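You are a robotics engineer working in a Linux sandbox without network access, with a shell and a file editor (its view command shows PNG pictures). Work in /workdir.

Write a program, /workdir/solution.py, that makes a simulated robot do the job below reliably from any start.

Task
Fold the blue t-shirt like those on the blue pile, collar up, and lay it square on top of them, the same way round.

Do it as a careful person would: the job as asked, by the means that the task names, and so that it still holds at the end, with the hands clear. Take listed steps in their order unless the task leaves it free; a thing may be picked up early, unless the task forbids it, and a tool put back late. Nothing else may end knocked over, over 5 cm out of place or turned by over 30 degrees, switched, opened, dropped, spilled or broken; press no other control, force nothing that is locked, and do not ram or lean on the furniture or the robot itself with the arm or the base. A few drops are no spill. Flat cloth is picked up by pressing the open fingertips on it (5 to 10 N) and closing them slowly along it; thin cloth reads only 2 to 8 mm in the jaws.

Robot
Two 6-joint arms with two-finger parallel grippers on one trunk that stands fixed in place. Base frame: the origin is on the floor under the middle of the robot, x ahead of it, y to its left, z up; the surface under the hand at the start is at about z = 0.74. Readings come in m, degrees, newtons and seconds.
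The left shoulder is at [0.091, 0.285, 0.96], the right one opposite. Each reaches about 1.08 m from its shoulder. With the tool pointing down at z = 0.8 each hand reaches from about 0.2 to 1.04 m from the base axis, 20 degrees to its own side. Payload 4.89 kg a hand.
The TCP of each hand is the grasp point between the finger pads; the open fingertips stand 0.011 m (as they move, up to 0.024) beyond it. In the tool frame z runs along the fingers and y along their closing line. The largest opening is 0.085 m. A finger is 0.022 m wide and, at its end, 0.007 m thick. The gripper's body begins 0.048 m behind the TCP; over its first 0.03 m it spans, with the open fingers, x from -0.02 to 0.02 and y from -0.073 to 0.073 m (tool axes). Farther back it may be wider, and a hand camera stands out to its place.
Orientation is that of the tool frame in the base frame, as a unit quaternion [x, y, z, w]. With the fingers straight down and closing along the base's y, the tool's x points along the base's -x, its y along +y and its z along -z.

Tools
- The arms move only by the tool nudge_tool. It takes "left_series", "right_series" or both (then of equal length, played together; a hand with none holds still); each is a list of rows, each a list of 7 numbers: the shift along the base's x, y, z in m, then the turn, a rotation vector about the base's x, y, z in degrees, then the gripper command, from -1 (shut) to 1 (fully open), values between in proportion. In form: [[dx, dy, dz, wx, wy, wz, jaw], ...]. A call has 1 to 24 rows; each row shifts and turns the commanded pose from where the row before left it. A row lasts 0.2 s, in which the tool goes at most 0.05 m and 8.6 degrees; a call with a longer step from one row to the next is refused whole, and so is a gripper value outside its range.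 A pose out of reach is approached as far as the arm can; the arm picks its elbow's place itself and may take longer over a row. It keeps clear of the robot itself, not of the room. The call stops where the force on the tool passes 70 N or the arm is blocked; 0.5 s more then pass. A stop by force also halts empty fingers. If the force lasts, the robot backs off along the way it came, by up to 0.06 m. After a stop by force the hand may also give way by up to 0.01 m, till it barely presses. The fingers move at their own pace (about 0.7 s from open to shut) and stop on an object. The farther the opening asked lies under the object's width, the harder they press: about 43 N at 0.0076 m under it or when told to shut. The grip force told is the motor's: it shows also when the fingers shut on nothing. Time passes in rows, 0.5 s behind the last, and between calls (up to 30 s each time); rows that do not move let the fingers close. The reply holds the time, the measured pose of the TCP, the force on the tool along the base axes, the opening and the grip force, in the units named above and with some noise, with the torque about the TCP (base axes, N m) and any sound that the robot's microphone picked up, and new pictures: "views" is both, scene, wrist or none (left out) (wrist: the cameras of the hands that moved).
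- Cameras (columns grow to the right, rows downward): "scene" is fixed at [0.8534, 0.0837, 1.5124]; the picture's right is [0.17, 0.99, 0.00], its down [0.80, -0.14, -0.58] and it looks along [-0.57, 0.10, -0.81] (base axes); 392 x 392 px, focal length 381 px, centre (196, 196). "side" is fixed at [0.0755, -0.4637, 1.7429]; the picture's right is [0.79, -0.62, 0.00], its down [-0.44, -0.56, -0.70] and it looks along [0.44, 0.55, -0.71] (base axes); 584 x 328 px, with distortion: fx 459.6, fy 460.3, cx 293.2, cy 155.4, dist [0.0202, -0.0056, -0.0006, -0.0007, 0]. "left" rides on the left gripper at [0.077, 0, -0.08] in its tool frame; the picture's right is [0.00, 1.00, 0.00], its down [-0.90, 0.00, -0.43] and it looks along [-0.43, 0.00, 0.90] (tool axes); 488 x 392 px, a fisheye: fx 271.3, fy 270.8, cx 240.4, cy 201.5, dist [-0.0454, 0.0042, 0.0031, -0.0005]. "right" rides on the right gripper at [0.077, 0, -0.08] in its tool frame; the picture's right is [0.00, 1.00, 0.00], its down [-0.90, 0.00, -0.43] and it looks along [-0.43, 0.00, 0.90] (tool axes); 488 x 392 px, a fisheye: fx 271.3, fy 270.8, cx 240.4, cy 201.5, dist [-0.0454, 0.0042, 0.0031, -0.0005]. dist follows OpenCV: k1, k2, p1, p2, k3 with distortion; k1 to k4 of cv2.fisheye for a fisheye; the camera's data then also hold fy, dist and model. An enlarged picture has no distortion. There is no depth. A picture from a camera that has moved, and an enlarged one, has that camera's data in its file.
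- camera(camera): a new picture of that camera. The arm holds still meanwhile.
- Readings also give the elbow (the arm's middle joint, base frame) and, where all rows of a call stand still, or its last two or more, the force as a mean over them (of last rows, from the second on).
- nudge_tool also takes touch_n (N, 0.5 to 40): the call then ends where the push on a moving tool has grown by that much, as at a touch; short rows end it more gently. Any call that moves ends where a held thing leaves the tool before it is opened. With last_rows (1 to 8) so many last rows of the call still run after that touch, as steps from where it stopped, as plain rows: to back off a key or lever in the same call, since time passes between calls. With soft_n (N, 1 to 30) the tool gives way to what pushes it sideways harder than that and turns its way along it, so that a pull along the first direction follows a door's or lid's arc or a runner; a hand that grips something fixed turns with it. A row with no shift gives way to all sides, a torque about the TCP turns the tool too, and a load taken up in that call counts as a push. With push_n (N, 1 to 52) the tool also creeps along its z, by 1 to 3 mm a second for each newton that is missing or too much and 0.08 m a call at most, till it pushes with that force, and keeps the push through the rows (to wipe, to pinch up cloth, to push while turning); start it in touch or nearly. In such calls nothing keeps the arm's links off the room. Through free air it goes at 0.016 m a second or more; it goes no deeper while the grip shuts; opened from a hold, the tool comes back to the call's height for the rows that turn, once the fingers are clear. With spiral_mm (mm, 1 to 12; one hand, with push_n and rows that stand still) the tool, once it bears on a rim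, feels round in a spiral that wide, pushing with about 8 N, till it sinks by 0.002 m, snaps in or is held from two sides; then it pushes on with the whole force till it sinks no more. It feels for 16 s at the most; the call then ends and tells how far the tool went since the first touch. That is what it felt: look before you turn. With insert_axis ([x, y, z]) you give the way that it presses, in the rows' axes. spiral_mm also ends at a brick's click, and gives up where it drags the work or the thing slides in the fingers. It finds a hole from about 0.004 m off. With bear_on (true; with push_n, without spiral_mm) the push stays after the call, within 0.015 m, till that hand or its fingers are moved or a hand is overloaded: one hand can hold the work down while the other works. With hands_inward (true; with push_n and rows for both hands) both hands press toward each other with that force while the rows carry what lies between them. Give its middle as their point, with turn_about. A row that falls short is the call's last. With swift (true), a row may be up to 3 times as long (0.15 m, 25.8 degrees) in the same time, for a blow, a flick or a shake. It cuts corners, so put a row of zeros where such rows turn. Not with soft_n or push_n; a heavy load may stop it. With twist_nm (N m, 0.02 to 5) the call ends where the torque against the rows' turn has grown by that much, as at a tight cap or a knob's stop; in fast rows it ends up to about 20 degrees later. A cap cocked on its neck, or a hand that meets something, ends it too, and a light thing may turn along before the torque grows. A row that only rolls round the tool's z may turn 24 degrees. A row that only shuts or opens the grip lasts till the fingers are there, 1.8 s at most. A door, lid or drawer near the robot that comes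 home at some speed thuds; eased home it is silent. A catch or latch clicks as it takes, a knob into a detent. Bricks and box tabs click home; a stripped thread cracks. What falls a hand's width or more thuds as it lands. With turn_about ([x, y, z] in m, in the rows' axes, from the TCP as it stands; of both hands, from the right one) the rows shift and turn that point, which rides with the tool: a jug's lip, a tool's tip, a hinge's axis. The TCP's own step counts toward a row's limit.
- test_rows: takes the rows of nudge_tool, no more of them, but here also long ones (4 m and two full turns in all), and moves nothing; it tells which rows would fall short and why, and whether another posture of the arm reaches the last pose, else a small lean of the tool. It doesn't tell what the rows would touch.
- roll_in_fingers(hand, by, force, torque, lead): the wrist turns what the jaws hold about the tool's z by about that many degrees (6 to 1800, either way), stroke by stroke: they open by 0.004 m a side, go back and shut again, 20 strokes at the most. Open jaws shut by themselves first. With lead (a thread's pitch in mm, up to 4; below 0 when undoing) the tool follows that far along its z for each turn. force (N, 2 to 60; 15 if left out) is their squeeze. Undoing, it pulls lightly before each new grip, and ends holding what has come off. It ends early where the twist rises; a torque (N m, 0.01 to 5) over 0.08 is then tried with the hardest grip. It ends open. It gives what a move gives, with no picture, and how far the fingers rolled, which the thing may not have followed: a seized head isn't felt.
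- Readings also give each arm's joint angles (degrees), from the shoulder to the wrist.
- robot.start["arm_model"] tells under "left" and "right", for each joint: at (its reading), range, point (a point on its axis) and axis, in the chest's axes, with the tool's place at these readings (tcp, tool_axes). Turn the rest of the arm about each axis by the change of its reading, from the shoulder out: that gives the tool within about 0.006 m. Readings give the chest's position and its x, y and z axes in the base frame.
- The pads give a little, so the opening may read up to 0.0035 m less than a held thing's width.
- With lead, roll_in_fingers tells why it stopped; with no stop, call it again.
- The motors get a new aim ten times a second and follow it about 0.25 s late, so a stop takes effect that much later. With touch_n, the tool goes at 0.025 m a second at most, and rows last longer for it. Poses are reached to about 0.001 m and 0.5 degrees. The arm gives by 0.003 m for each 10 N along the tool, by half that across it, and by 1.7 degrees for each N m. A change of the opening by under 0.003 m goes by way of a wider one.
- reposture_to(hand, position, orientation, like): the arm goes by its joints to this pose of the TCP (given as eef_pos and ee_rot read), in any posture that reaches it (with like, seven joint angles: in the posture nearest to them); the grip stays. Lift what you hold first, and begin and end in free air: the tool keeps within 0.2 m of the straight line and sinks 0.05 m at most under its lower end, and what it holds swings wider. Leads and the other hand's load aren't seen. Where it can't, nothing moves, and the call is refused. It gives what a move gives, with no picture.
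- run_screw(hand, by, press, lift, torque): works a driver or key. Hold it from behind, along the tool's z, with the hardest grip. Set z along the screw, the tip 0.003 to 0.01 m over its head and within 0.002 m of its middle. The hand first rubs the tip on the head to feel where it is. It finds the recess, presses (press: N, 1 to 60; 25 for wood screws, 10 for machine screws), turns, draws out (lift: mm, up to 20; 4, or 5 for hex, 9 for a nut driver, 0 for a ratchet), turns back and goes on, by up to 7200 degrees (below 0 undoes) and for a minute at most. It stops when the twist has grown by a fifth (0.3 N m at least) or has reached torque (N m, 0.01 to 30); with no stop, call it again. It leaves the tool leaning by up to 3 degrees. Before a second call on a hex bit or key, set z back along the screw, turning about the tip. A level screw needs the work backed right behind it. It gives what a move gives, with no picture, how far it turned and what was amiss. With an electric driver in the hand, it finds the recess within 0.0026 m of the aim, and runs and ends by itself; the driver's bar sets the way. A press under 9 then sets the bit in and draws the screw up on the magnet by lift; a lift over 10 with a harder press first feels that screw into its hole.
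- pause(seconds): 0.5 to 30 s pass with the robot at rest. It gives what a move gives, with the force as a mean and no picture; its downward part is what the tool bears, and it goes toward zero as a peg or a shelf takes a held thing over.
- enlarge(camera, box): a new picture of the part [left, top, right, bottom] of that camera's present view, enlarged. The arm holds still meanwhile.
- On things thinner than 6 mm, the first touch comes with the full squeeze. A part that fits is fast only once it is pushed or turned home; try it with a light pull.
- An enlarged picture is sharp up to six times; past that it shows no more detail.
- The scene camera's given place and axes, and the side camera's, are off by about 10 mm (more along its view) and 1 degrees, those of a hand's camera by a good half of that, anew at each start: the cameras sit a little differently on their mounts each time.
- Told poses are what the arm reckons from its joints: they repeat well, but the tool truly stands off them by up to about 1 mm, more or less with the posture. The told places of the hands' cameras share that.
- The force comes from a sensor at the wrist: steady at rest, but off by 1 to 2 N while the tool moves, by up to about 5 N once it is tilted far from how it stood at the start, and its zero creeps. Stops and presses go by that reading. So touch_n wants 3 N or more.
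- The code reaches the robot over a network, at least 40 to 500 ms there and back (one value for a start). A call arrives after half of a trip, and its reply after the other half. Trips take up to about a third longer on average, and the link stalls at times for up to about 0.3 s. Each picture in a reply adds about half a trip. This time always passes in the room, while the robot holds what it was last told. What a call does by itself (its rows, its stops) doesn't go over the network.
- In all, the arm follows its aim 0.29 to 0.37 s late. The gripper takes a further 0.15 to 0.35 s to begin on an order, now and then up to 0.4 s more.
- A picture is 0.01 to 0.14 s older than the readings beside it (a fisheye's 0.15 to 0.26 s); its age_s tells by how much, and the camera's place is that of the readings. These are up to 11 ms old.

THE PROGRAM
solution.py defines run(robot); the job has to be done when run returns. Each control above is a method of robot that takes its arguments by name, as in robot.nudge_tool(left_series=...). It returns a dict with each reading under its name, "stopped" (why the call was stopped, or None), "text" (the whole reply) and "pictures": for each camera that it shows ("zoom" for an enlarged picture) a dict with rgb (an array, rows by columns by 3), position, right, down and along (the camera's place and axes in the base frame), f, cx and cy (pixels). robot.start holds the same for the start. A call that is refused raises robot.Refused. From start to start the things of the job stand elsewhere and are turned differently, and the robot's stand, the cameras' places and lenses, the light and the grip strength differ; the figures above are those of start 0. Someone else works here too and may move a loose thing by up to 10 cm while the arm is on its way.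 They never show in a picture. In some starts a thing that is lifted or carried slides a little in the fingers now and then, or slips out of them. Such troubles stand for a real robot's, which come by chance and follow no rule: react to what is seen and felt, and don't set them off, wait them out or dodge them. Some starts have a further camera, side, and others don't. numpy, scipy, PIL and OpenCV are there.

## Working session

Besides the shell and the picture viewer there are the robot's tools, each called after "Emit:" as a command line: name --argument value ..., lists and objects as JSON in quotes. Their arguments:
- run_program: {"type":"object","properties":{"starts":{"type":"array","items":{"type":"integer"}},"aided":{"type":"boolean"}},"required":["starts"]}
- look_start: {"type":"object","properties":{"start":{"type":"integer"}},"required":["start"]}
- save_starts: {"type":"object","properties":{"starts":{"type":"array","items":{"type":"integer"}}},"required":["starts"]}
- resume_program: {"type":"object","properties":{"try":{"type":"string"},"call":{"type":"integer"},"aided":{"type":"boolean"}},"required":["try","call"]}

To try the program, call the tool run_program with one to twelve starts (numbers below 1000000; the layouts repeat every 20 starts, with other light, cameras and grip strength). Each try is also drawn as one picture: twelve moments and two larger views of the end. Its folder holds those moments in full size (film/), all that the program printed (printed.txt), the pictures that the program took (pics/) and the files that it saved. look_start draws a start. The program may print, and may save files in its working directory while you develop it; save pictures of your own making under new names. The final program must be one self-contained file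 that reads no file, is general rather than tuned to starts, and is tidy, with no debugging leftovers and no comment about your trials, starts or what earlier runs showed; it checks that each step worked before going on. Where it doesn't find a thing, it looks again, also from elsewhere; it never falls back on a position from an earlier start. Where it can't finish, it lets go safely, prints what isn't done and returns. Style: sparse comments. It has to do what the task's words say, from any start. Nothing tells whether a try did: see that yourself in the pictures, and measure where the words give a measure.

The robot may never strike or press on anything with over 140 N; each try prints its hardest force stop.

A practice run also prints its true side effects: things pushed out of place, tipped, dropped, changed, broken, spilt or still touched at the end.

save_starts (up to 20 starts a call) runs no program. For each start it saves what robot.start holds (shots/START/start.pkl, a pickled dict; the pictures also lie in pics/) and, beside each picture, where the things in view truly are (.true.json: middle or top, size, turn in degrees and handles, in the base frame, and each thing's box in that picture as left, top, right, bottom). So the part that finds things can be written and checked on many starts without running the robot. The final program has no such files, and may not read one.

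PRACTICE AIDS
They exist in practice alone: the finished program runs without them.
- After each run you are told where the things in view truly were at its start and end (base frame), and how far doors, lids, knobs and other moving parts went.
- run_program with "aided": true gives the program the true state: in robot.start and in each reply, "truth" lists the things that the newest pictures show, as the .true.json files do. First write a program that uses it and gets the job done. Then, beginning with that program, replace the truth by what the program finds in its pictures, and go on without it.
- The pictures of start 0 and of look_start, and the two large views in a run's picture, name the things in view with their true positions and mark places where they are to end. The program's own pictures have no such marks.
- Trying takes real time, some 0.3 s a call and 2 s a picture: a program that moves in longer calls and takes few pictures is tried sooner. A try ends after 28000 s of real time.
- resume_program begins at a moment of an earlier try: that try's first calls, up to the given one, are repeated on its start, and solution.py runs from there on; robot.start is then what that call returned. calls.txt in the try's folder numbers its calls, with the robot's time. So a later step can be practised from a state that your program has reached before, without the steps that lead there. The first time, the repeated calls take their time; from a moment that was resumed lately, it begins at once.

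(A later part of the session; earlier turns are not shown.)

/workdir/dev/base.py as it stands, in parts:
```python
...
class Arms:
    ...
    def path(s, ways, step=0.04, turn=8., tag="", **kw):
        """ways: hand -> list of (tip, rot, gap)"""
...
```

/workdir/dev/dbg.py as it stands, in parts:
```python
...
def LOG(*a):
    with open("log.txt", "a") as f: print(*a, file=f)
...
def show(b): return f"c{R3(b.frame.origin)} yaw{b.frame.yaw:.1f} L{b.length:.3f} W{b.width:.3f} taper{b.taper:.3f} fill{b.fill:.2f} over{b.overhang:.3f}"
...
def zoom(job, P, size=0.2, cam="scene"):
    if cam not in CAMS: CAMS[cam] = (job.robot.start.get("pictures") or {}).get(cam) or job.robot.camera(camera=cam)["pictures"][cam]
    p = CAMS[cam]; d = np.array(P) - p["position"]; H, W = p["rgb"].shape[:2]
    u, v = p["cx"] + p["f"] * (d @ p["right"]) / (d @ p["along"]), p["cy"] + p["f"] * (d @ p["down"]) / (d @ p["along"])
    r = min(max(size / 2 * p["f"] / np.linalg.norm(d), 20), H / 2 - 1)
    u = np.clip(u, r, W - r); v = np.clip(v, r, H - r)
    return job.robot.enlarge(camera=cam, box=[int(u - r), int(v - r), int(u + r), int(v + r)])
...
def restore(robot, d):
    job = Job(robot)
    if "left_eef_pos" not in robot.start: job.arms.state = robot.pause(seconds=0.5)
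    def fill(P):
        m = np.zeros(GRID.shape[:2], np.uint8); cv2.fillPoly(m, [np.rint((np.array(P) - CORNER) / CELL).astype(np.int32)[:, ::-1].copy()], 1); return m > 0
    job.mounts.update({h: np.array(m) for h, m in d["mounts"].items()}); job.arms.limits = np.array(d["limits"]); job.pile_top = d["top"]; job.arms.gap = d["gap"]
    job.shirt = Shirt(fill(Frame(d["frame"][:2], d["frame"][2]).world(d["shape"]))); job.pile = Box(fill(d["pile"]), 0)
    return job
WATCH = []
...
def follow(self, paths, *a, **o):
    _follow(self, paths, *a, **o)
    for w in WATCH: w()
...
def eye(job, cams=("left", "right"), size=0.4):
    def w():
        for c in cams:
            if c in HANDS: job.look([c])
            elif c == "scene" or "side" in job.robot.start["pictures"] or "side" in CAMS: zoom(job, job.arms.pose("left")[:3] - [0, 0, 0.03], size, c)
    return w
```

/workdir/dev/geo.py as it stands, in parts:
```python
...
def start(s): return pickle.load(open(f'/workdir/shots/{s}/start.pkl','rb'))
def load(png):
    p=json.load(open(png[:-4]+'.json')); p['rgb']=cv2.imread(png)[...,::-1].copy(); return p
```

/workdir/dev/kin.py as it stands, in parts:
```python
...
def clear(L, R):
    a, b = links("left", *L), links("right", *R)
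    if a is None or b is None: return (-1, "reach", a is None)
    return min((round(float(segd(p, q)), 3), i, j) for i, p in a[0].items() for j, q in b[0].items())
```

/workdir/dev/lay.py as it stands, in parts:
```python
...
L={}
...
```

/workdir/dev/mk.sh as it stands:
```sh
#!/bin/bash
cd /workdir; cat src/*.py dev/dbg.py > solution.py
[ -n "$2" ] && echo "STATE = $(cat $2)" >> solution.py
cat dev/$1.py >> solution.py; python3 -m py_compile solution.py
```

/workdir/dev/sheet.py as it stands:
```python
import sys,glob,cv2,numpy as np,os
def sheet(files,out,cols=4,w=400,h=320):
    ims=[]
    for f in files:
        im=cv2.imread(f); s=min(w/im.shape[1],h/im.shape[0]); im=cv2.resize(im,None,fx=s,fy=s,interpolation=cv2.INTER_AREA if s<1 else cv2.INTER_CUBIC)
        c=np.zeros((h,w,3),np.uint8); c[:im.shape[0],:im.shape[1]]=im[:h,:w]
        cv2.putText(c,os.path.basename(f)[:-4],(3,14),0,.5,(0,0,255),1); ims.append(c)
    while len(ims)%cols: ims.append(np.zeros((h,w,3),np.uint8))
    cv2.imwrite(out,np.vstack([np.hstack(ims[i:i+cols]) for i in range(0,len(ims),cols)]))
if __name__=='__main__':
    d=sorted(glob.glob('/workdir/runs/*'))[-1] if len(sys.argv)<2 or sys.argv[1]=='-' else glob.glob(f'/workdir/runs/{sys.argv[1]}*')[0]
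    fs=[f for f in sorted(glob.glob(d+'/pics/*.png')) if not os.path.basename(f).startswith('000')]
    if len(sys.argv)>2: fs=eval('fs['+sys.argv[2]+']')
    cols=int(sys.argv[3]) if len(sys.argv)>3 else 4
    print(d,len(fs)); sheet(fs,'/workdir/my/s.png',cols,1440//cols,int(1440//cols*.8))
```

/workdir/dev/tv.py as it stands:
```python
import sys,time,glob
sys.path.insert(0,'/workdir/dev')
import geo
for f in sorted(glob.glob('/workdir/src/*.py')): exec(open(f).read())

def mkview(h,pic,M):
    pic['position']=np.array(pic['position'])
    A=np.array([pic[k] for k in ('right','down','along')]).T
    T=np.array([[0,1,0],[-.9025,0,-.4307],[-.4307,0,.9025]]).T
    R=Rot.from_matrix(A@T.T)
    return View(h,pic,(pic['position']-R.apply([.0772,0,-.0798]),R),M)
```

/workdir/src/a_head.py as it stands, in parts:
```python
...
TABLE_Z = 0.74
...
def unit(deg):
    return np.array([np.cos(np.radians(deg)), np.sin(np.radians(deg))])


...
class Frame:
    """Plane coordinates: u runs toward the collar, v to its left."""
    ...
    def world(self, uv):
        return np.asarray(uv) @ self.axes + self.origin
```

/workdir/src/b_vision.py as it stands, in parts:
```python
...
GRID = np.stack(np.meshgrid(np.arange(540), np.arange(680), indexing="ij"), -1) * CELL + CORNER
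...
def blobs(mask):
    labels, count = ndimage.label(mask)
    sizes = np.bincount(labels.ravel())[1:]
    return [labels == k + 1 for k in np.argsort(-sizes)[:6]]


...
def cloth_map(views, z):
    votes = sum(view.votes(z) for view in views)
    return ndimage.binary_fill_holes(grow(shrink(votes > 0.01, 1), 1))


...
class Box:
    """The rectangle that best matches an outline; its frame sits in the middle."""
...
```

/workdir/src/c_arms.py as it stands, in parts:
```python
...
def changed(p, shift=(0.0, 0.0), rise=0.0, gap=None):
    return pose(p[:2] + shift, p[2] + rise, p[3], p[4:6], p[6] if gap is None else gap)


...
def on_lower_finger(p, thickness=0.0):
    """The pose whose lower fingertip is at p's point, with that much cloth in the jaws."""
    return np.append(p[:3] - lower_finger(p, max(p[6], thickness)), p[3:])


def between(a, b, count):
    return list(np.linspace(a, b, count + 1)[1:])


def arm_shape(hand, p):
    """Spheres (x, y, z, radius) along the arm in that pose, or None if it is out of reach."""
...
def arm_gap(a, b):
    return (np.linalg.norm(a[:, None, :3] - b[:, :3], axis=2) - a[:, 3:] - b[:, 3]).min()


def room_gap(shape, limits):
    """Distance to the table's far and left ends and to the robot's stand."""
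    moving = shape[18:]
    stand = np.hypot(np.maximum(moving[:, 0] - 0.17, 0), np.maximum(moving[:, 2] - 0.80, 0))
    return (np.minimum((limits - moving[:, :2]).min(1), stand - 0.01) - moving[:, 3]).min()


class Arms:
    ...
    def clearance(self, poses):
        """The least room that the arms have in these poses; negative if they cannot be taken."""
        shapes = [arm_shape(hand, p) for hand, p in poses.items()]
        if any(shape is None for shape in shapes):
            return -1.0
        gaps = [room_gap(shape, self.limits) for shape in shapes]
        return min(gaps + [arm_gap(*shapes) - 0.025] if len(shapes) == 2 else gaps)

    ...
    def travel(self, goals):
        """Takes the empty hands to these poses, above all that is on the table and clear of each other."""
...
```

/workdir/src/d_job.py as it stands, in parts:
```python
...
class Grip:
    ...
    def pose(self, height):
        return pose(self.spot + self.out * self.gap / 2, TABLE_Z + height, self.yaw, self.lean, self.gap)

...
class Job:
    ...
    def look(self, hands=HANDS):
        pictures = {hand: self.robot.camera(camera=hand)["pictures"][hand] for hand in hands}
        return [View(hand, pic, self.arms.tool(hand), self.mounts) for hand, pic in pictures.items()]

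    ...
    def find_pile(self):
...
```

View /workdir/my/s.png

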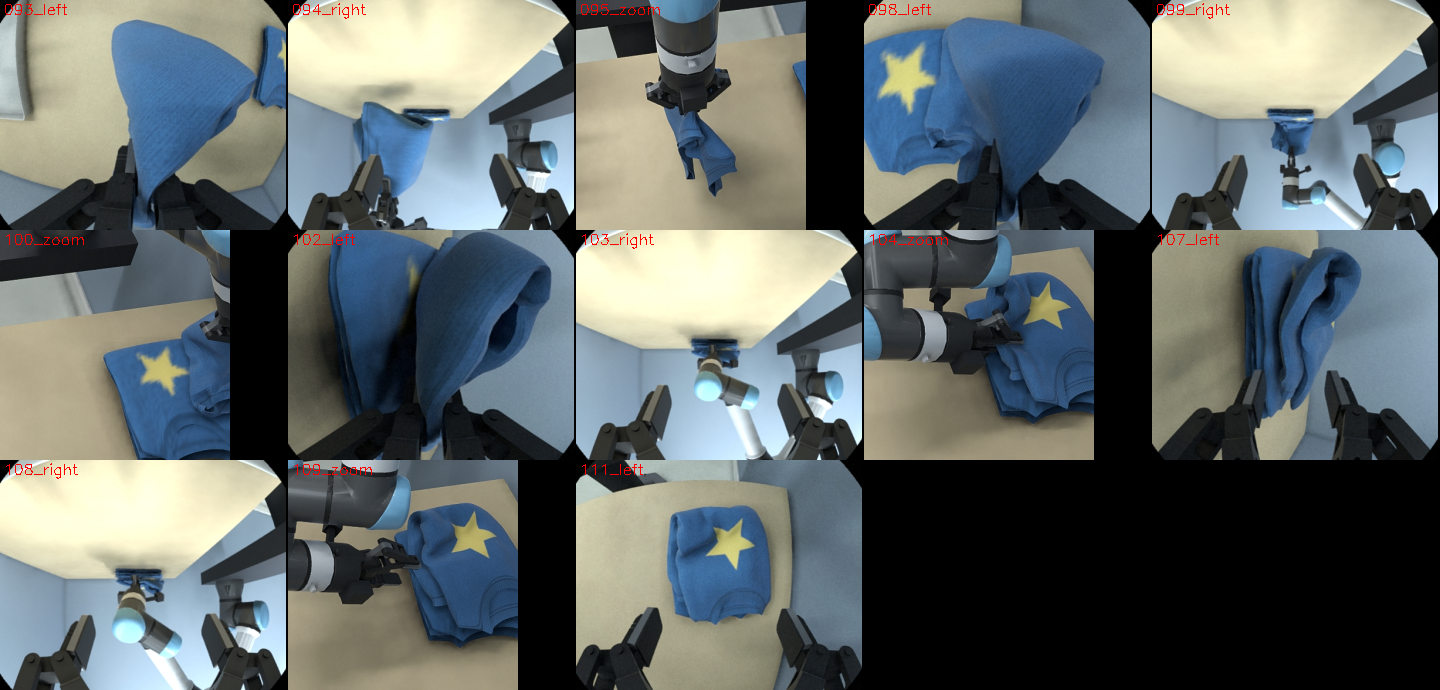

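View /workdir/my/s2.png

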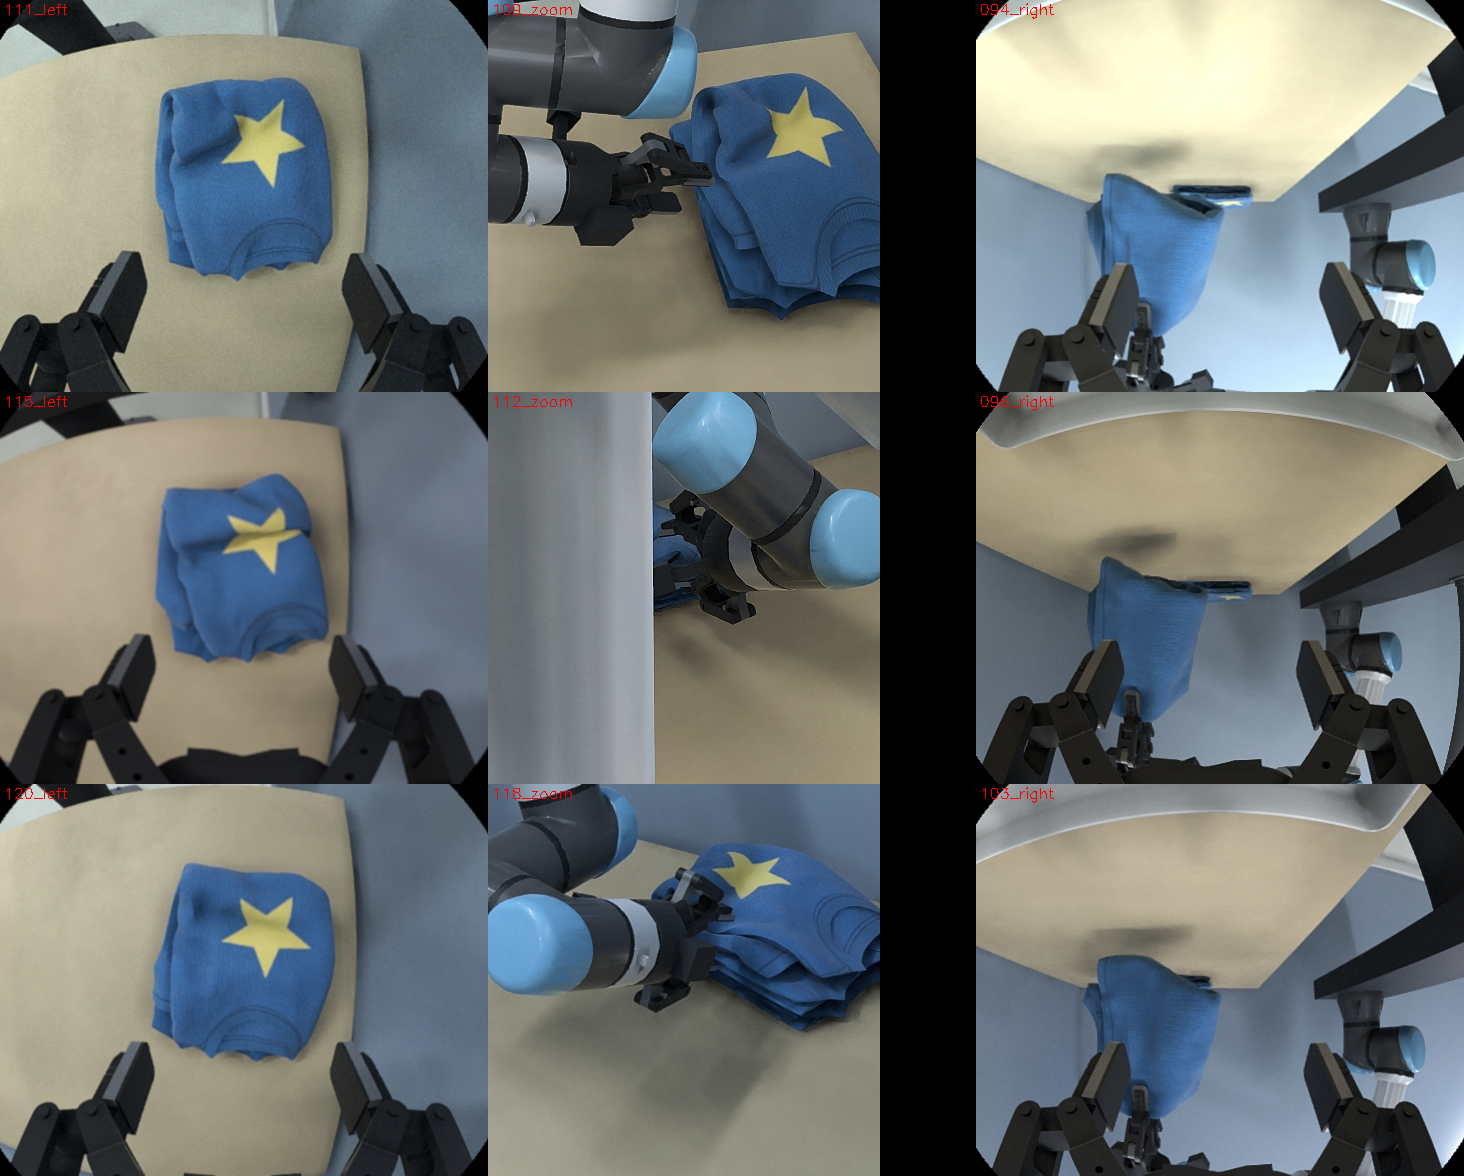

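```bash
cd /workdir && sed -n 40,52p runs/010_start0/calls.txt | cut -c1-120; python3 -c "
import pickle;d=pickle.load(open('shots/0/start.pkl','rb'));m=d['arm_model']['left'];print([ (j['at'],j['range']) for j in m['joints']] if 'joints' in m else m)"
cat > dev/e9.py <<'E'

def nose_carry(self, packet, depth=0.025, lean_end=55):
    arms, frame, pile = self.arms, packet.frame, self.pile.frame
    along, across = frame.axes
    def at_nose(depth, height, gap, lean):
        xy = frame.world([depth - packet.length / 2, 0.0])
        return on_lower_finger(pose(xy, TABLE_Z + height, frame.yaw - 90, -lean * along, gap), 0.008)
    arms.travel({"right": pose(frame.world([-0.08, -0.25]), TABLE_Z + 0.16, -90, (0, -25)), "left": at_nose(-0.02, 0.05, 0.06, 52)})
    before, inside, shut = at_nose(-0.018, 0.0065, 0.06, 52), at_nose(depth, 0.0065, 0.06, 52), at_nose(depth, 0.0075, 0, 47)
    arms.follow({"left": [before] + between(before, inside, 4) + between(inside, shut, 6) + [shut]})
    r = packet.length - depth
    lift = [at_nose(packet.length - r * np.cos(np.radians(a)) + 0.005, 0.0075 + r * np.sin(np.radians(a)), 0, min(47, 80 - a) if a < 80 else 0) for a in range(10, 91, 10)]
    arms.follow({"left": lift[:6]}, 0.02)
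    up = changed(lift[-1], rise=0.07)
    arms.follow({"left": lift[6:] + [up]}, 0.02)
    def above(u, height, lean, gap=0.0):
        return pose(pile.world([u, 0]), self.pile_top + height, pile.yaw + 90, -lean * pile.axes[0], gap)
    far = packet.length / 2
    arms.follow({"left": [above(far, r + 0.04, 0)]}, 0.02)
    arms.follow({"right": [pose(pile.world([-0.03, -0.3]), TABLE_Z + 0.16, -90, (0, -35))]})
    lay = [above(far - r * np.cos(np.radians(a)), 0.012 + r * np.sin(np.radians(a)), min(lean_end, 90 - a)) for a in (90, 80, 70, 60, 50, 40, 30, 20, 10, 4)]
    arms.follow({"left": lay[:5]}, 0.02)
    arms.follow({"left": lay[5:]}, 0.02)
    last = lay[-1]
    free = on_lower_finger(changed(last, rise=-0.004, gap=0.045))
    arms.follow({"left": between(last, free, 3) + [free, changed(free, -0.04 * pile.axes[0]), changed(free, -0.045 * pile.axes[0], 0.05)]}, 0.015)

def run(robot):
    job = restore(robot, STATE)
    m = cloth_map(job.look(), TABLE_Z + 0.012)
    packet = Box([b for b in blobs(m) if GRID[b][:, 1].mean() < 0.25][0], 0); LOG(show(packet))
    WATCH.append(eye(job, ("left", "right", "scene")))
    nose_carry(job, packet)
    WATCH.clear()
    job.find_pile(); LOG("end", show(job.pile)); zoom(job, [*job.pile.frame.origin, 0.79], 0.35, "side")
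E
bash dev/mk.sh e9 runs/010_start0/s3.json
```

```text
40 94.7 s nudge_tool
41 95.1 s camera
42 95.7 s camera
43 96.3 s enlarge
44 100.1 s nudge_tool
45 100.5 s camera
46 101.0 s camera
47 101.6 s enlarge
48 103.7 s nudge_tool
49 104.0 s camera
50 104.6 s camera
51 105.2 s enlarge
52 107.6 s nudge_tool
{'at': [-12.8, 1.0, 0.0, 108.41, 109.54, 89.99, -12.69], 'range': [[-170.0, 170.0], [-95.0, 112.0], [0.0, 0.0], [2.0, 164.0], [-66.0, 273.0], [-170.0, 170.0], [-175.0, 175.0]], 'point': [[0.06, 0.42, 0.0], [0.0906, 0.2854, 0.0], [0.0906, 0.2854, 0.0], [0.0688, 0.4148, 0.4249], [0.4293, 0.4967, 0.2947], [0.4574, 0.3729, 0.2947], [0.5552, 0.395, 0.1949]], 'axis': [[0.0, 0.0, -1.0], [-0.2215, 0.9752, 0.0], [0.0, 0.0, 0.0], [-0.2215, 0.9752, 0.0], [0.2215, -0.9752, 0.0], [0.9752, 0.2215, 0.0023], [-0.0023, -0.0003, 1.0]], 'slides': [False, False, False, False, False, False, False], 'tcp': [0.5555, 0.3951, 0.0529], 'tool_axes': [[-1.0, -0.0019, -0.0023], [-0.0019, 1.0, 0.0003], [0.0023, 0.0003, -1.0]]}
```

Emit:
resume_program --try "runs/010_start0" --call 37 --aided true

```text
start 0: the program crashed; ended at 132 s after 33 calls; force stops 0; side effects: kid tee is still touched; picture: runs/011_start0/film.png
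truly, at the start (base frame, m): blue t-shirt middle [0.548, 0.139, 0.742], its own corners (two of the hem, then the upper outer ends) [[0.314, -0.024, 0.742], [0.319, 0.309, 0.742], [0.666, 0.39, 0.743], [0.659, -0.115, 0.743]], the middle of its top edge [0.751, 0.136, 0.742], 100% lying open; folded blue t-shirt middle [0.497, 0.495, 0.771], turned -88.0 degrees; folded blue t-shirt middle [0.507, 0.5, 0.75], turned -91.0 degrees; white order tray middle [0.5, -0.285, 0.76], turned -90.0 degrees
truly, at the end (base frame, m): blue t-shirt middle [0.5, 0.5, 0.843], its own corners (two of the hem, then the upper outer ends) [[0.493, 0.529, 0.783], [0.471, 0.458, 0.783], [0.523, 0.554, 0.783], [0.539, 0.464, 0.792]], the middle of its top edge [0.592, 0.511, 0.783], 19% lying open; folded blue t-shirt middle [0.497, 0.495, 0.771], turned -88.0 degrees; folded blue t-shirt middle [0.507, 0.5, 0.75], turned -91.0 degrees
Traceback (most recent call last):
  File "solution.py", line 854, in run
    nose_carry(job, packet)
    ~~~~~~~~~~^^^^^^^^^^^^^
  File "solution.py", line 844, in nose_carry
    arms.follow({"left": lay[5:]}, 0.02)
    ~~~~~~~~~~~^^^^^^^^^^^^^^^^^^^^^^^^^
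  File "solution.py", line 812, in follow
    _follow(self, paths, *a, **o)
    ~~~~~~~^^^^^^^^^^^^^^^^^^^^^^
  File "solution.py", line 496, in follow
    raise Stopped(f"the {hand} hand fell short of its goal")
<run_path>.Stopped: the left hand fell short of its goal
```

```bash
cd /workdir; grep -v TRUTH runs/011_start0/log.txt | cut -c1-400; python3 dev/sheet.py - "5:" 6
```

```text
c[0.583, 0.136] yaw2.3 L0.224 W0.176 taper0.006 fill0.99 over0.007
[94.7|246] n19 l:[0.474, 0.131, 0.811][-88, -52, -2] F-0.2 g60.5/0 r:[0.513, -0.117, 0.9][-90, 0, -25] F-0.5 g85.0/0 
[100.6|267] n13 l:[0.499, 0.133, 0.751][-88, -47, -2] F2.7 g4.3/43 
[105.8|305] n12 l:[0.604, 0.136, 0.921][-88, -20, -1] F-1.3 g3.9/43 
[110.6|331] n10 l:[0.7, 0.14, 1.017][-88, 0, 0] F-0.6 g3.9/43 
[118.2|373] n24 l:[0.614, 0.472, 1.014][78, 0, 0] F0.1 g3.9/43 
[119.8|383] n2 l:[0.607, 0.499, 1.014][92, 0, 0] F-0.8 g3.9/43 
[124.1|404] n8 r:[0.477, 0.193, 0.9][-90, 0, -35] F0.3 g85.0/0 
[128.9|433] n10 l:[0.479, 0.494, 0.939][93, -40, -2] F-0.7 g3.9/42 
[131.9|454] n10 l:[0.469, 0.494, 0.93][93, -44, -2] F-0.6 g3.9/43  left hand out of reach, approached as far as the arm can: row 1 (row 1: the arm would meet the robot's body; short by 0.005 m and 1.0 degrees)
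/workdir/runs/011_start0 19
```

View /workdir/my/s.png

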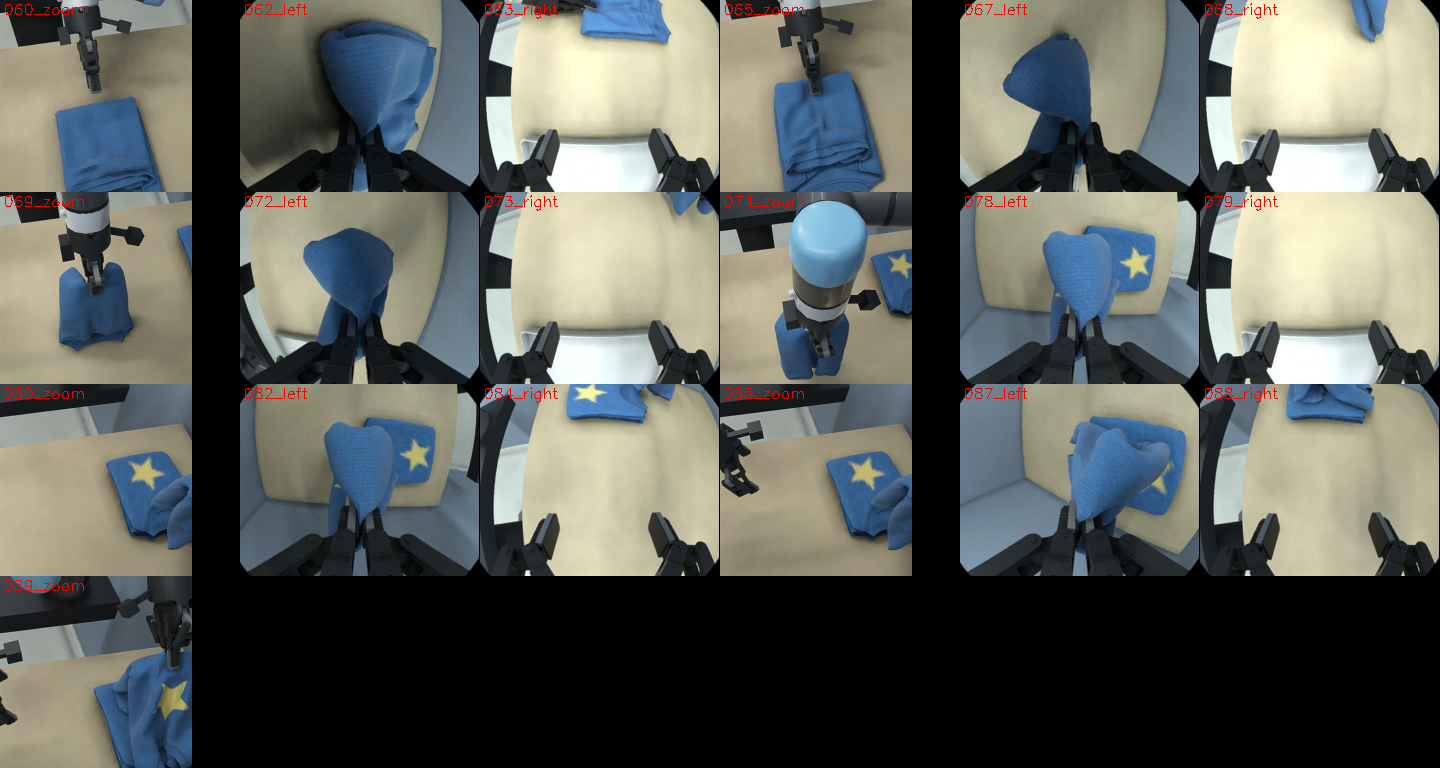

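```bash
cd /workdir && ls runs/011_start0/film; python3 - <<'E'
import sys,glob; sys.path.insert(0,'dev')
from sheet import sheet
d='runs/011_start0/pics/'
sheet([d+x+'.png' for x in ('069_zoom','074_zoom','082_left','087_left','089_zoom')]+sorted(glob.glob('runs/011_start0/film/*'))[-1:],'my/s2.png',3,488,440)
E
```

```text
00_0s.png
01_12s.png
02_25s.png
03_36s.png
04_49s.png
05_61s.png
06_76s.png
07_89s.png
08_96s.png
09_107s.png
10_124s.png
11_132s.png
```

View /workdir/my/s2.png

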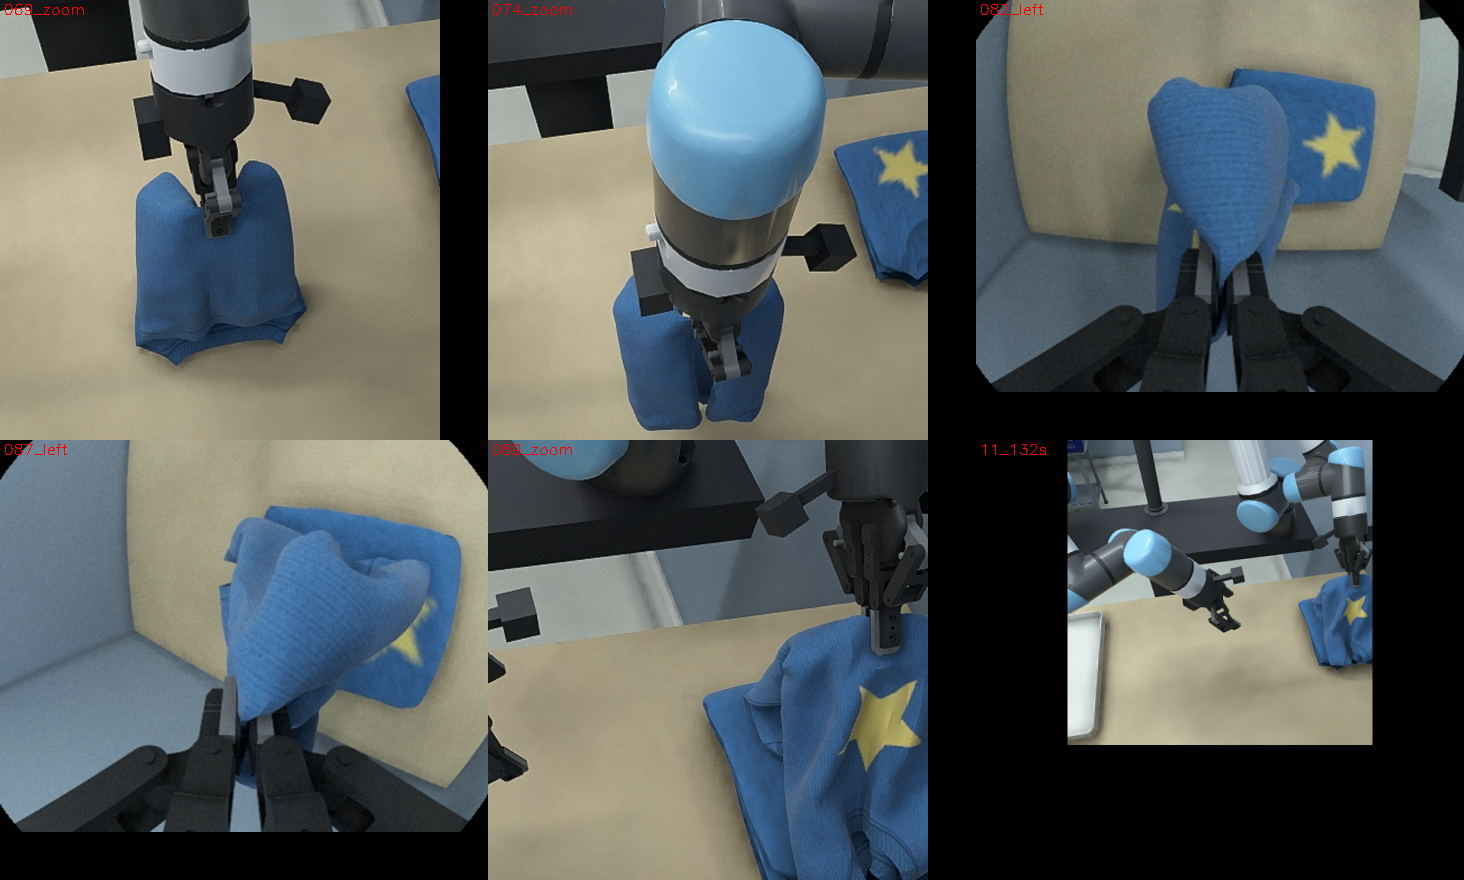

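```bash
cd /workdir && cat dev/kin.py | head -80; cat > dev/t2.py <<'E'
exec(open('/workdir/dev/tv.py').read())
from lay import L
class R: start={}
arms=Arms(R)
def P(F,u,v,z,head,lean):  # head: direction (in pile frame) from which the tool comes
    return pose(F.world([u,v]),z,F.yaw+head+90,lean*unit(F.yaw+head),0)
for n,l in L.items():
    F=Frame(l['pile'],l['pyaw']); lim=np.array([l['tray'][0]+.48,.59 if l['tray'][1]<-.36 else .64 if l['tray'][1]<-.3 else .69]); 
    if n==1: lim[1]=.712
    res=[]
    for v,z in ((0.06,0.91),(0.0,0.87),(-0.045,0.805)):
        Rs={(h,a):arm_shape('right',P(F,-0.085,v,z,h,a)) for h in (-150,-135,-120,-105) for a in (20,35,50,65)}
        Ls={(h,a):arm_shape('left',P(F,0.05,v,z,h,a)) for h in (-90,-70,-50) for a in (20,35,50,65)}
        Rs={k:s for k,s in Rs.items() if s is not None and room_gap(s,lim)>0}; Ls={k:s for k,s in Ls.items() if s is not None and room_gap(s,lim)>0}
        res.append({(kr,kl):arm_gap(a,b)-.025 for kr,a in Rs.items() for kl,b in Ls.items()})
    print(n,l['pile'],l['pyaw'])
    for hl in (-90,-70,-50):
        row=[]
        for hr in (-150,-135,-120,-105):
            s=''
            for r in res:
                ok=[(min(k[0][1],k[1][1]),k[0][1]+k[1][1],k[0][1],k[1][1]) for k,g in r.items() if k[0][0]==hr and k[1][0]==hl and g>0]
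                s+='%d/%d '%max(ok)[2:] if ok else '--/-- '
            row.append(s)
        print('   ',hl,'| '.join(row))
E
time python3 dev/t2.py
```

```text
def links(hand, tip, R):
    s = 1 if hand == "left" else -1
    B = np.array([0.06, 0.42 * s, 0.96])
    M = R.as_matrix(); x, y, z = M.T
    tip = np.asarray(tip, float)
    C = tip - 0.266 * z
    d = C - B; r = np.hypot(d[0], d[1])
    if r < 0.14: return None
    th = np.arctan2(d[1], d[0]) + s * np.arcsin(0.134 / r)
    f = np.array([np.cos(th), np.sin(th), 0]); n = np.array([-f[1], f[0], 0])
    a = np.cross(z, n); a /= np.linalg.norm(a)
    w2 = C - 0.1 * a; w1 = w2 + s * 0.127 * n
    u, v = (w1 - B) @ f, (w1 - B)[2]; D = np.hypot(u, v)
    if not 0.12 < D < 0.816: return None
    al = np.arctan2(v, u) + np.arccos((0.425 ** 2 + D * D - 0.392 ** 2) / (2 * 0.425 * D))
    e = B + 0.425 * (np.cos(al) * f + np.sin(al) * UP)
    i = -s * n
    caps = {"sh": (B + 0.04 * i, B + 0.158 * i, .06), "upper": (B + .138 * i, e + .138 * i, .05), "elbow": (e + .027 * i, e + .147 * i, .055), "fore": (e + .007 * i, w1, .038),
            "w1": (w1 - .02 * i, w1 + .12 * i, .04), "w2": (w2 - .01 * a, C + .01 * a, .04), "tool": (C - .02 * z, tip - .11 * z, .04),
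            "knuckle": (tip - .085 * z - .05 * y, tip - .085 * z + .05 * y, .022), "cam": (tip - .104 * z + .077 * x, tip - .14 * z + .05 * x, .022), "fing": (tip - .01 * z, tip - .08 * z, .015)}
    return caps, D

def segd(p, q):
    t = np.linspace(0, 1, 15)[:, None]
    A = p[0] + t * (p[1] - p[0]); d = q[1] - q[0]
    k = np.clip((A - q[0]) @ d / (d @ d), 0, 1)[:, None]
    return np.linalg.norm(A - q[0] - k * d, axis=1).min() - p[2] - q[2]

def clear(L, R):
    a, b = links("left", *L), links("right", *R)
    if a is None or b is None: return (-1, "reach", a is None)
    return min((round(float(segd(p, q)), 3), i, j) for i, p in a[0].items() for j, q in b[0].items())
0 [0.497 0.495] 2.0
    -90 50/50 65/65 50/65 | 65/65 65/65 65/65 | 65/50 65/65 65/65 | 65/35 65/50 65/50 
    -70 50/65 65/65 50/65 | 65/65 65/65 65/65 | 65/65 65/65 65/65 | 65/65 65/65 65/65 
    -50 50/50 50/50 50/50 | 65/50 65/65 65/65 | 65/65 65/65 65/65 | 65/65 65/65 65/65 
1 [0.454 0.545] 2.0
    -90 --/-- 35/20 --/-- | --/-- 65/65 50/50 | 65/35 65/50 65/65 | 65/35 65/35 65/50 
    -70 --/-- 35/65 35/65 | --/-- 65/65 50/65 | 65/65 65/65 65/65 | 65/65 65/65 65/65 
    -50 --/-- --/-- 20/65 | --/-- 35/50 50/50 | 65/65 65/65 65/65 | 65/65 65/65 65/65 
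2 [0.353 0.444] 6.0
    -90 --/-- --/-- --/-- | --/-- --/-- --/-- | --/-- 65/65 50/65 | 65/50 65/65 50/65 
    -70 --/-- --/-- --/-- | --/-- --/-- --/-- | --/-- 65/65 50/65 | 65/65 65/65 50/65 
    -50 --/-- --/-- --/-- | --/-- --/-- --/-- | --/-- --/-- 50/65 | 65/65 65/65 50/65 
3 [0.571 0.452] 8.0
    -90 65/65 65/65 65/65 | 65/65 65/65 65/65 | 65/65 65/65 65/65 | 65/50 65/65 65/65 
    -70 65/65 65/65 65/65 | 65/65 65/65 65/65 | 65/65 65/65 65/65 | 65/65 65/65 65/65 
    -50 65/50 65/65 65/65 | 65/65 65/65 65/65 | 65/65 65/65 65/65 | 65/65 65/65 65/65 
4 [0.484 0.4  ] 11.0
    -90 50/65 65/65 50/65 | 65/65 65/65 65/65 | 65/65 65/65 65/65 | 65/65 65/65 65/65 
    -70 35/50 65/65 50/65 | 65/65 65/65 65/65 | 65/65 65/65 65/65 | 65/65 65/65 65/65 
    -50 35/20 65/50 50/65 | 65/65 65/65 65/65 | 65/65 65/65 65/65 | 65/65 65/65 65/65 
5 [0.442 0.458] 15.0
    -90 --/-- 50/50 50/65 | 65/65 65/65 65/65 | 65/65 65/65 65/65 | 65/65 65/65 65/65 
    -70 --/-- 35/35 50/65 | 35/35 65/65 65/65 | 65/65 65/65 65/65 | 65/65 65/65 65/65 
    -50 20/20 20/35 50/50 | 20/35 65/65 65/65 | 65/65 65/65 65/65 | 65/65 65/65 65/65 
6 [0.398 0.418] -8.0
    -90 --/-- --/-- --/-- | --/-- --/-- --/-- | --/-- 65/65 50/50 | 65/35 65/50 --/-- 
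    -70 --/-- --/-- --/-- | --/-- --/-- --/-- | 35/35 65/65 50/65 | 65/65 65/65 50/65 
    -50 20/50 --/-- --/-- | 20/50 20/35 20/50 | --/-- 35/35 50/65 | 65/65 65/65 50/65 
7 [0.537 0.415] -15.0
    -90 65/65 65/65 50/35 | 65/50 65/50 50/35 | 65/35 65/50 65/65 | 65/35 65/35 65/50 
    -70 65/65 65/65 50/65 | 65/65 65/65 50/65 | 65/65 65/65 65/65 | 65/65 65/65 65/65 
    -50 65/65 65/65 50/65 | 65/65 65/65 50/65 | 65/65 65/65 65/65 | 65/65 65/65 65/65 
8 [0.455 0.395] -6.0
    -90 35/20 50/50 50/65 | 50/35 65/65 50/50 | 65/65 65/65 50/65 | 65/50 65/50 65/65 
    -70 35/50 35/50 35/65 | 50/65 65/65 50/65 | 65/65 65/65 50/65 | 65/65 65/65 65/65 
    -50 20/50 20/50 35/35 | 35/35 35/50 50/65 | 65/65 65/65 50/65 | 65/65 65/65 65/65 
9 [0.471 0.42 ] 4.0
    -90 35/35 50/65 50/65 | 65/65 65/65 50/65 | 65/65 65/65 65/65 | 65/50 65/65 65/65 
    -70 35/35 35/50 50/65 | 65/50 65/65 50/65 | 65/65 65/65 65/65 | 65/65 65/65 65/65 
    -50 20/35 35/35 50/50 | 50/35 65/65 50/65 | 65/65 65/65 65/65 | 65/65 65/65 65/65 
10 [0.377 0.427] 7.0
    -90 --/-- --/-- --/-- | --/-- 35/35 50/65 | 65/65 65/65 50/65 | 65/65 65/65 65/65 
    -70 --/-- --/-- 20/50 | --/-- 20/35 50/65 | --/-- 65/65 50/65 | 65/65 65/65 65/65 
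    -50 --/-- --/-- --/-- | --/-- --/-- 50/50 | --/-- 65/65 50/65 | 65/65 65/65 65/65 
11 [0.401 0.429] 11.0
    -90 --/-- --/-- 50/50 | --/-- 65/65 50/65 | 65/65 65/65 65/65 | 65/65 65/65 65/65 
    -70 --/-- 20/35 35/35 | --/-- 65/65 50/65 | 65/65 65/65 65/65 | 65/65 65/65 65/65 
    -50 --/-- --/-- 20/35 | --/-- 35/20 50/65 | 65/50 65/65 65/65 | 65/65 65/65 65/65 
12 [0.617 0.508] -12.0
    -90 --/-- --/-- 65/65 | --/-- 65/50 65/50 | --/-- 65/35 65/50 | --/-- 65/35 65/35 
    -70 --/-- --/-- 65/65 | --/-- 65/65 65/65 | --/-- 65/65 65/65 | --/-- 65/65 65/65 
    -50 --/-- --/-- 65/65 | --/-- 65/65 65/65 | --/-- 65/65 65/65 | --/-- 65/65 65/65 
13 [0.52  0.424] 12.0
    -90 65/65 65/65 65/65 | 65/65 65/65 65/65 | 65/65 65/65 65/65 | 65/65 65/65 65/65 
    -70 65/50 65/65 65/65 | 65/65 65/65 65/65 | 65/65 65/65 65/65 | 65/65 65/65 65/65 
    -50 50/35 65/65 65/65 | 65/65 65/65 65/65 | 65/65 65/65 65/65 | 65/65 65/65 65/65 
14 [0.382 0.373] 8.0
    -90 --/-- 35/35 50/65 | 35/35 65/65 50/65 | 65/65 65/65 50/65 | 65/65 65/65 65/65 
    -70 --/-- 20/50 50/65 | 20/35 65/65 50/65 | 65/65 65/65 50/65 | 65/65 65/65 65/65 
    -50 --/-- 20/20 50/50 | --/-- 65/65 50/65 | 65/65 65/65 50/65 | 65/65 65/65 65/65 
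15 [0.344 0.5  ] 2.0
    -90 --/-- --/-- --/-- | --/-- --/-- --/-- | --/-- --/-- --/-- | --/-- 65/50 --/-- 
    -70 --/-- --/-- --/-- | --/-- --/-- --/-- | --/-- --/-- --/-- | --/-- 65/65 50/65 
    -50 --/-- --/-- --/-- | --/-- --/-- --/-- | --/-- --/-- --/-- | --/-- --/-- 50/65 
16 [0.512 0.444] 1.0
    -90 65/65 65/65 50/65 | 65/65 65/65 65/65 | 65/65 65/65 65/65 | 65/50 65/50 65/65 
    -70 65/65 65/65 50/65 | 65/65 65/65 65/65 | 65/65 65/65 65/65 | 65/65 65/65 65/65 
    -50 65/50 50/35 50/50 | 65/50 65/65 65/65 | 65/65 65/65 65/65 | 65/65 65/65 65/65 
17 [0.497 0.395] 20.0
    -90 65/65 65/65 65/65 | 65/65 65/65 65/65 | 65/65 65/65 65/65 | 65/65 65/65 65/65 
    -70 65/65 65/65 65/65 | 65/65 65/65 65/65 | 65/65 65/65 65/65 | 65/65 65/65 65/65 
    -50 65/50 65/65 65/65 | 65/65 65/65 65/65 | 65/65 65/65 65/65 | 65/65 65/65 65/65 
18 [0.432 0.392] -17.0
    -90 --/-- --/-- --/-- | --/-- 35/20 35/20 | 50/35 65/50 50/35 | 65/35 65/35 --/-- 
    -70 --/-- --/-- --/-- | 35/20 --/-- 35/65 | 65/65 65/65 50/65 | 65/65 65/65 50/65 
    -50 35/35 20/50 20/50 | 35/35 20/50 35/50 | 50/50 65/50 50/65 | 65/65 65/65 50/65 
19 [0.508 0.496] -5.0
    -90 --/-- 65/65 50/50 | 65/50 65/65 50/50 | 65/35 65/50 65/65 | 65/35 65/35 65/50 
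    -70 --/-- 65/65 50/65 | 65/65 65/65 50/65 | 65/65 65/65 65/65 | 65/65 65/65 65/65 
    -50 --/-- 65/65 50/65 | 65/65 65/65 50/65 | 65/65 65/65 65/65 | 65/65 65/65 65/65 
real	0m2.925s
user	0m3.004s
sys	0m0.052s
```

```bash
cd /workdir && cat > dev/t3.py <<'E'
exec(open('/workdir/dev/tv.py').read())
from lay import L
class R: start={}
arms=Arms(R); arms.limits=np.array([.88,.59])
def P(F,u,v,z,head,lean,s=-1):
    return pose(F.world([u,v]),z,F.yaw+head+90*s,lean*unit(F.yaw+head),0)
for psi in (0,20,40,60,90):
  print('psi',psi)
  for x in (0.46,0.52,0.58):
    row=[]
    for y in (-0.05,0,0.05,0.1,0.15):
        F=Frame([x,y],psi)
        c=[arms.clearance({'right':P(F,-.085,.05,.75,180,52),'left':P(F,.05,.11,.77,100,58)}),
           arms.clearance({'right':P(F,-.075,.04,.80,105,65),'left':P(F,.05,.04,.78,80,58)}),
           arms.clearance({'right':P(F,-.075,.04,.80,95,75),'left':P(F,.05,.04,.78,70,58)}),
           arms.clearance({'right':P(F,-.075,.04,.80,105,80),'left':P(F,.05,.04,.78,90,55)})]
        row.append(' '.join('%4.0f'%max(k*1000,-99) for k in c))
    print('  ',x,' | '.join(row))
print()
for n in (15,12,2,6,18,1):
    l=L[n];F=Frame(l['pile'],l['pyaw']); arms.limits=np.array([l['tray'][0]+.48,.59 if l['tray'][1]<-.36 else .64 if l['tray'][1]<-.3 else .70])
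    print(n)
    for hr,hl in ((-120,-90),(-110,-80),(-100,-70),(-90,-60),(-80,-50)):
        row=[]
        for v,z in ((0.055,0.89),(0.03,0.88),(0.0,0.86),(-0.04,0.805)):
            best=max((arms.clearance({'right':P(F,-.075,v,z,hr,a,1),'left':P(F,.05,v,z,hl,b,1)}),a,b) for a in (50,60,70,80,88) for b in (50,60,70,80,88))
            row.append('%4.0f %d/%d'%(max(best[0]*1000,-99),*best[1:])+' (%3.0f)'%max(-99,1000*arms.clearance({'right':P(F,-.075,v,z,hr,70,1),'left':P(F,.05,v,z,hl,70,1)})))
        print('   ',hr,hl,' | '.join(row))
E
time python3 dev/t3.py
```

```text
psi 0
   0.46    3    7  -25  -41 |    6    7  -37  -60 |   10    3  -47  -76 |    6   -9  -99  -99 |  -37  -99  -99  -99
   0.52   -3    7  -17  -36 |    0    7  -28  -54 |    4    7  -36  -68 |    7    1  -99  -99 |  -29  -99  -99  -99
   0.58   24    7   -8  -31 |   27    7  -19  -47 |   31    7  -99  -99 |    4  -99  -99  -99 |  -35  -99  -99  -99
psi 20
   0.46  -16    7    6   -1 |  -14    7    6   -1 |  -12    7    6   -3 |  -12  -17   -1  -25 |  -23  -38  -10  -45
   0.52  -17    7    6   -1 |  -15    7    6   -1 |  -13    7    6   -1 |  -11    7    6  -12 |   -9    7    2  -30
   0.58   19    7    6   -1 |   22    7    6   -1 |   25    7    6   -1 |   24    7    6   -3 |   -7    7  -99  -17
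psi 40
   0.46  -19    7    6   -9 |  -20    7    6   -9 |  -20    4    6   -9 |  -99  -41  -39  -23 |  -99  -69  -77  -72
   0.52   -6    7    6   -1 |   -3    7    6   -1 |    0    7    6   -1 |    1    7    6   -1 |  -67  -13  -15  -21
   0.58   43    7    6   -1 |   47    7    6   -1 |   50    7    6   -1 |   32    7    6   -1 |  -19    7    6   -1
psi 60
   0.46  -27    1  -17  -55 |  -28    7    2  -55 |  -29    7    6  -55 |  -99    3    6  -55 |  -99  -99  -99  -99
   0.52  -19  -10  -46  -55 |  -22   -4  -33  -55 |  -24    3  -18  -55 |  -25    7   -3  -55 |  -99    7    5  -55
   0.58   31    7    5   -1 |   28    7    3   -1 |   25    7    3   -1 |   23    7    6   -1 |    4    7    6   -1
psi 90
   0.46   17  -33  -55  -55 |   11  -31  -55  -55 |    4  -30  -55  -55 |   -3  -29  -55  -55 |  -11  -28  -99  -55
   0.52    5  -11  -25  -14 |   -1   -9  -25  -13 |   -7   -7  -24  -13 |  -13   -5  -24  -12 |  -18   -4  -23  -11
   0.58    3    7    6   -1 |   -1    7    6   -1 |   -6    7    6   -1 |  -11    7    6   -1 |  -15    7    6   -1

15
    -120 -90  -49 70/88 (-49) |  -35 50/88 (-41) |  -22 70/88 (-27) |   -3 60/88 (-53)
    -110 -80  -11 70/80 (-12) |   -1 70/80 ( -2) |    8 60/70 (  3) |   14 50/60 (-45)
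    -100 -70   23 70/80 ( 19) |   23 70/80 ( 19) |   29 60/80 ( 19) |   32 50/80 ( -6)
    -90 -60   33 60/80 ( 21) |   33 60/80 ( 21) |   35 60/88 ( 21) |   42 50/80 ( 17)
    -80 -50   39 60/88 ( 20) |   43 60/88 ( 20) |   45 50/80 ( 20) |   48 50/80 ( 20)
12
    -120 -90  -99 88/88 (-99) |  -99 88/88 (-99) |    3 80/50 (-36) |   22 88/50 (-26)
    -110 -80  -99 88/88 (-99) |   12 70/50 (-12) |   25 88/50 ( -0) |   27 88/60 ( 16)
    -100 -70  -99 88/88 (-99) |   28 70/88 ( 19) |   35 60/88 ( 19) |   35 60/88 ( 19)
    -90 -60  -99 88/88 (-99) |   32 60/80 ( 21) |   36 60/88 ( 21) |   39 60/88 ( 21)
    -80 -50  -99 88/88 (-99) |  -99 88/88 (-99) |   36 60/80 ( 20) |   43 60/88 ( 20)
2
    -120 -90   -5 70/80 ( -9) |   12 70/80 (  8) |   18 60/80 (  2) |   18 50/88 (-53)
    -110 -80   20 70/80 ( 18) |   24 70/88 ( 18) |   30 60/88 ( 11) |   35 50/88 (-20)
    -100 -70   28 60/80 ( 19) |   31 60/88 ( 19) |   37 50/80 ( 19) |   41 50/88 ( 18)
    -90 -60   39 60/88 ( 21) |   41 50/80 ( 21) |   42 50/80 ( 21) |   46 50/88 ( 21)
    -80 -50   47 50/80 ( 20) |   48 50/80 ( 20) |   48 50/80 ( 20) |   52 50/88 ( 20)
6
    -120 -90   -1 70/88 ( -5) |    9 70/60 (  9) |   13 60/50 (  3) |    8 50/50 (-53)
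    -110 -80   23 70/88 ( 18) |   24 70/88 ( 18) |   19 60/88 (  6) |   14 50/60 (-39)
    -100 -70   30 60/88 ( 19) |   35 60/88 ( 19) |   35 60/88 ( 19) |   39 50/88 ( -2)
    -90 -60   40 50/80 ( 21) |   42 50/80 ( 21) |   42 50/80 ( 21) |   46 50/88 ( 21)
    -80 -50   48 50/80 ( 20) |   48 50/80 ( 20) |   48 50/80 ( 20) |   52 50/88 ( 20)
18
    -120 -90   -1 70/50 (-39) |    7 70/50 (-27) |    8 60/50 (-12) |   -1 60/50 (-52)
    -110 -80   19 70/50 ( 12) |   19 70/50 ( 18) |   14 60/60 (  7) |    8 50/50 (-42)
    -100 -70   28 88/50 ( 19) |   26 70/88 ( 19) |   27 70/88 ( 19) |   17 50/60 ( -7)
    -90 -60   39 60/88 ( 21) |   39 60/88 ( 21) |   39 60/88 ( 21) |   41 50/88 ( 21)
    -80 -50   44 50/80 ( 20) |   48 50/80 ( 20) |   51 50/88 ( 20) |   52 50/88 ( 20)
1
    -120 -90   15 88/50 (-30) |   22 88/50 (-22) |   22 88/50 (-10) |   23 70/88 (  7)
    -110 -80   30 60/88 ( 10) |   32 60/88 ( 18) |   33 50/88 ( 18) |   35 50/88 ( 18)
    -100 -70   37 50/88 ( 19) |   41 50/88 ( 19) |   41 50/88 ( 19) |   41 50/88 ( 19)
    -90 -60   40 50/88 ( 21) |   46 50/88 ( 21) |   46 50/88 ( 21) |   46 50/88 ( 21)
    -80 -50   43 60/88 ( 20) |   48 50/80 ( 20) |   52 50/88 ( 20) |   52 50/88 ( 20)
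real	0m2.539s
user	0m2.709s
sys	0m0.027s
```

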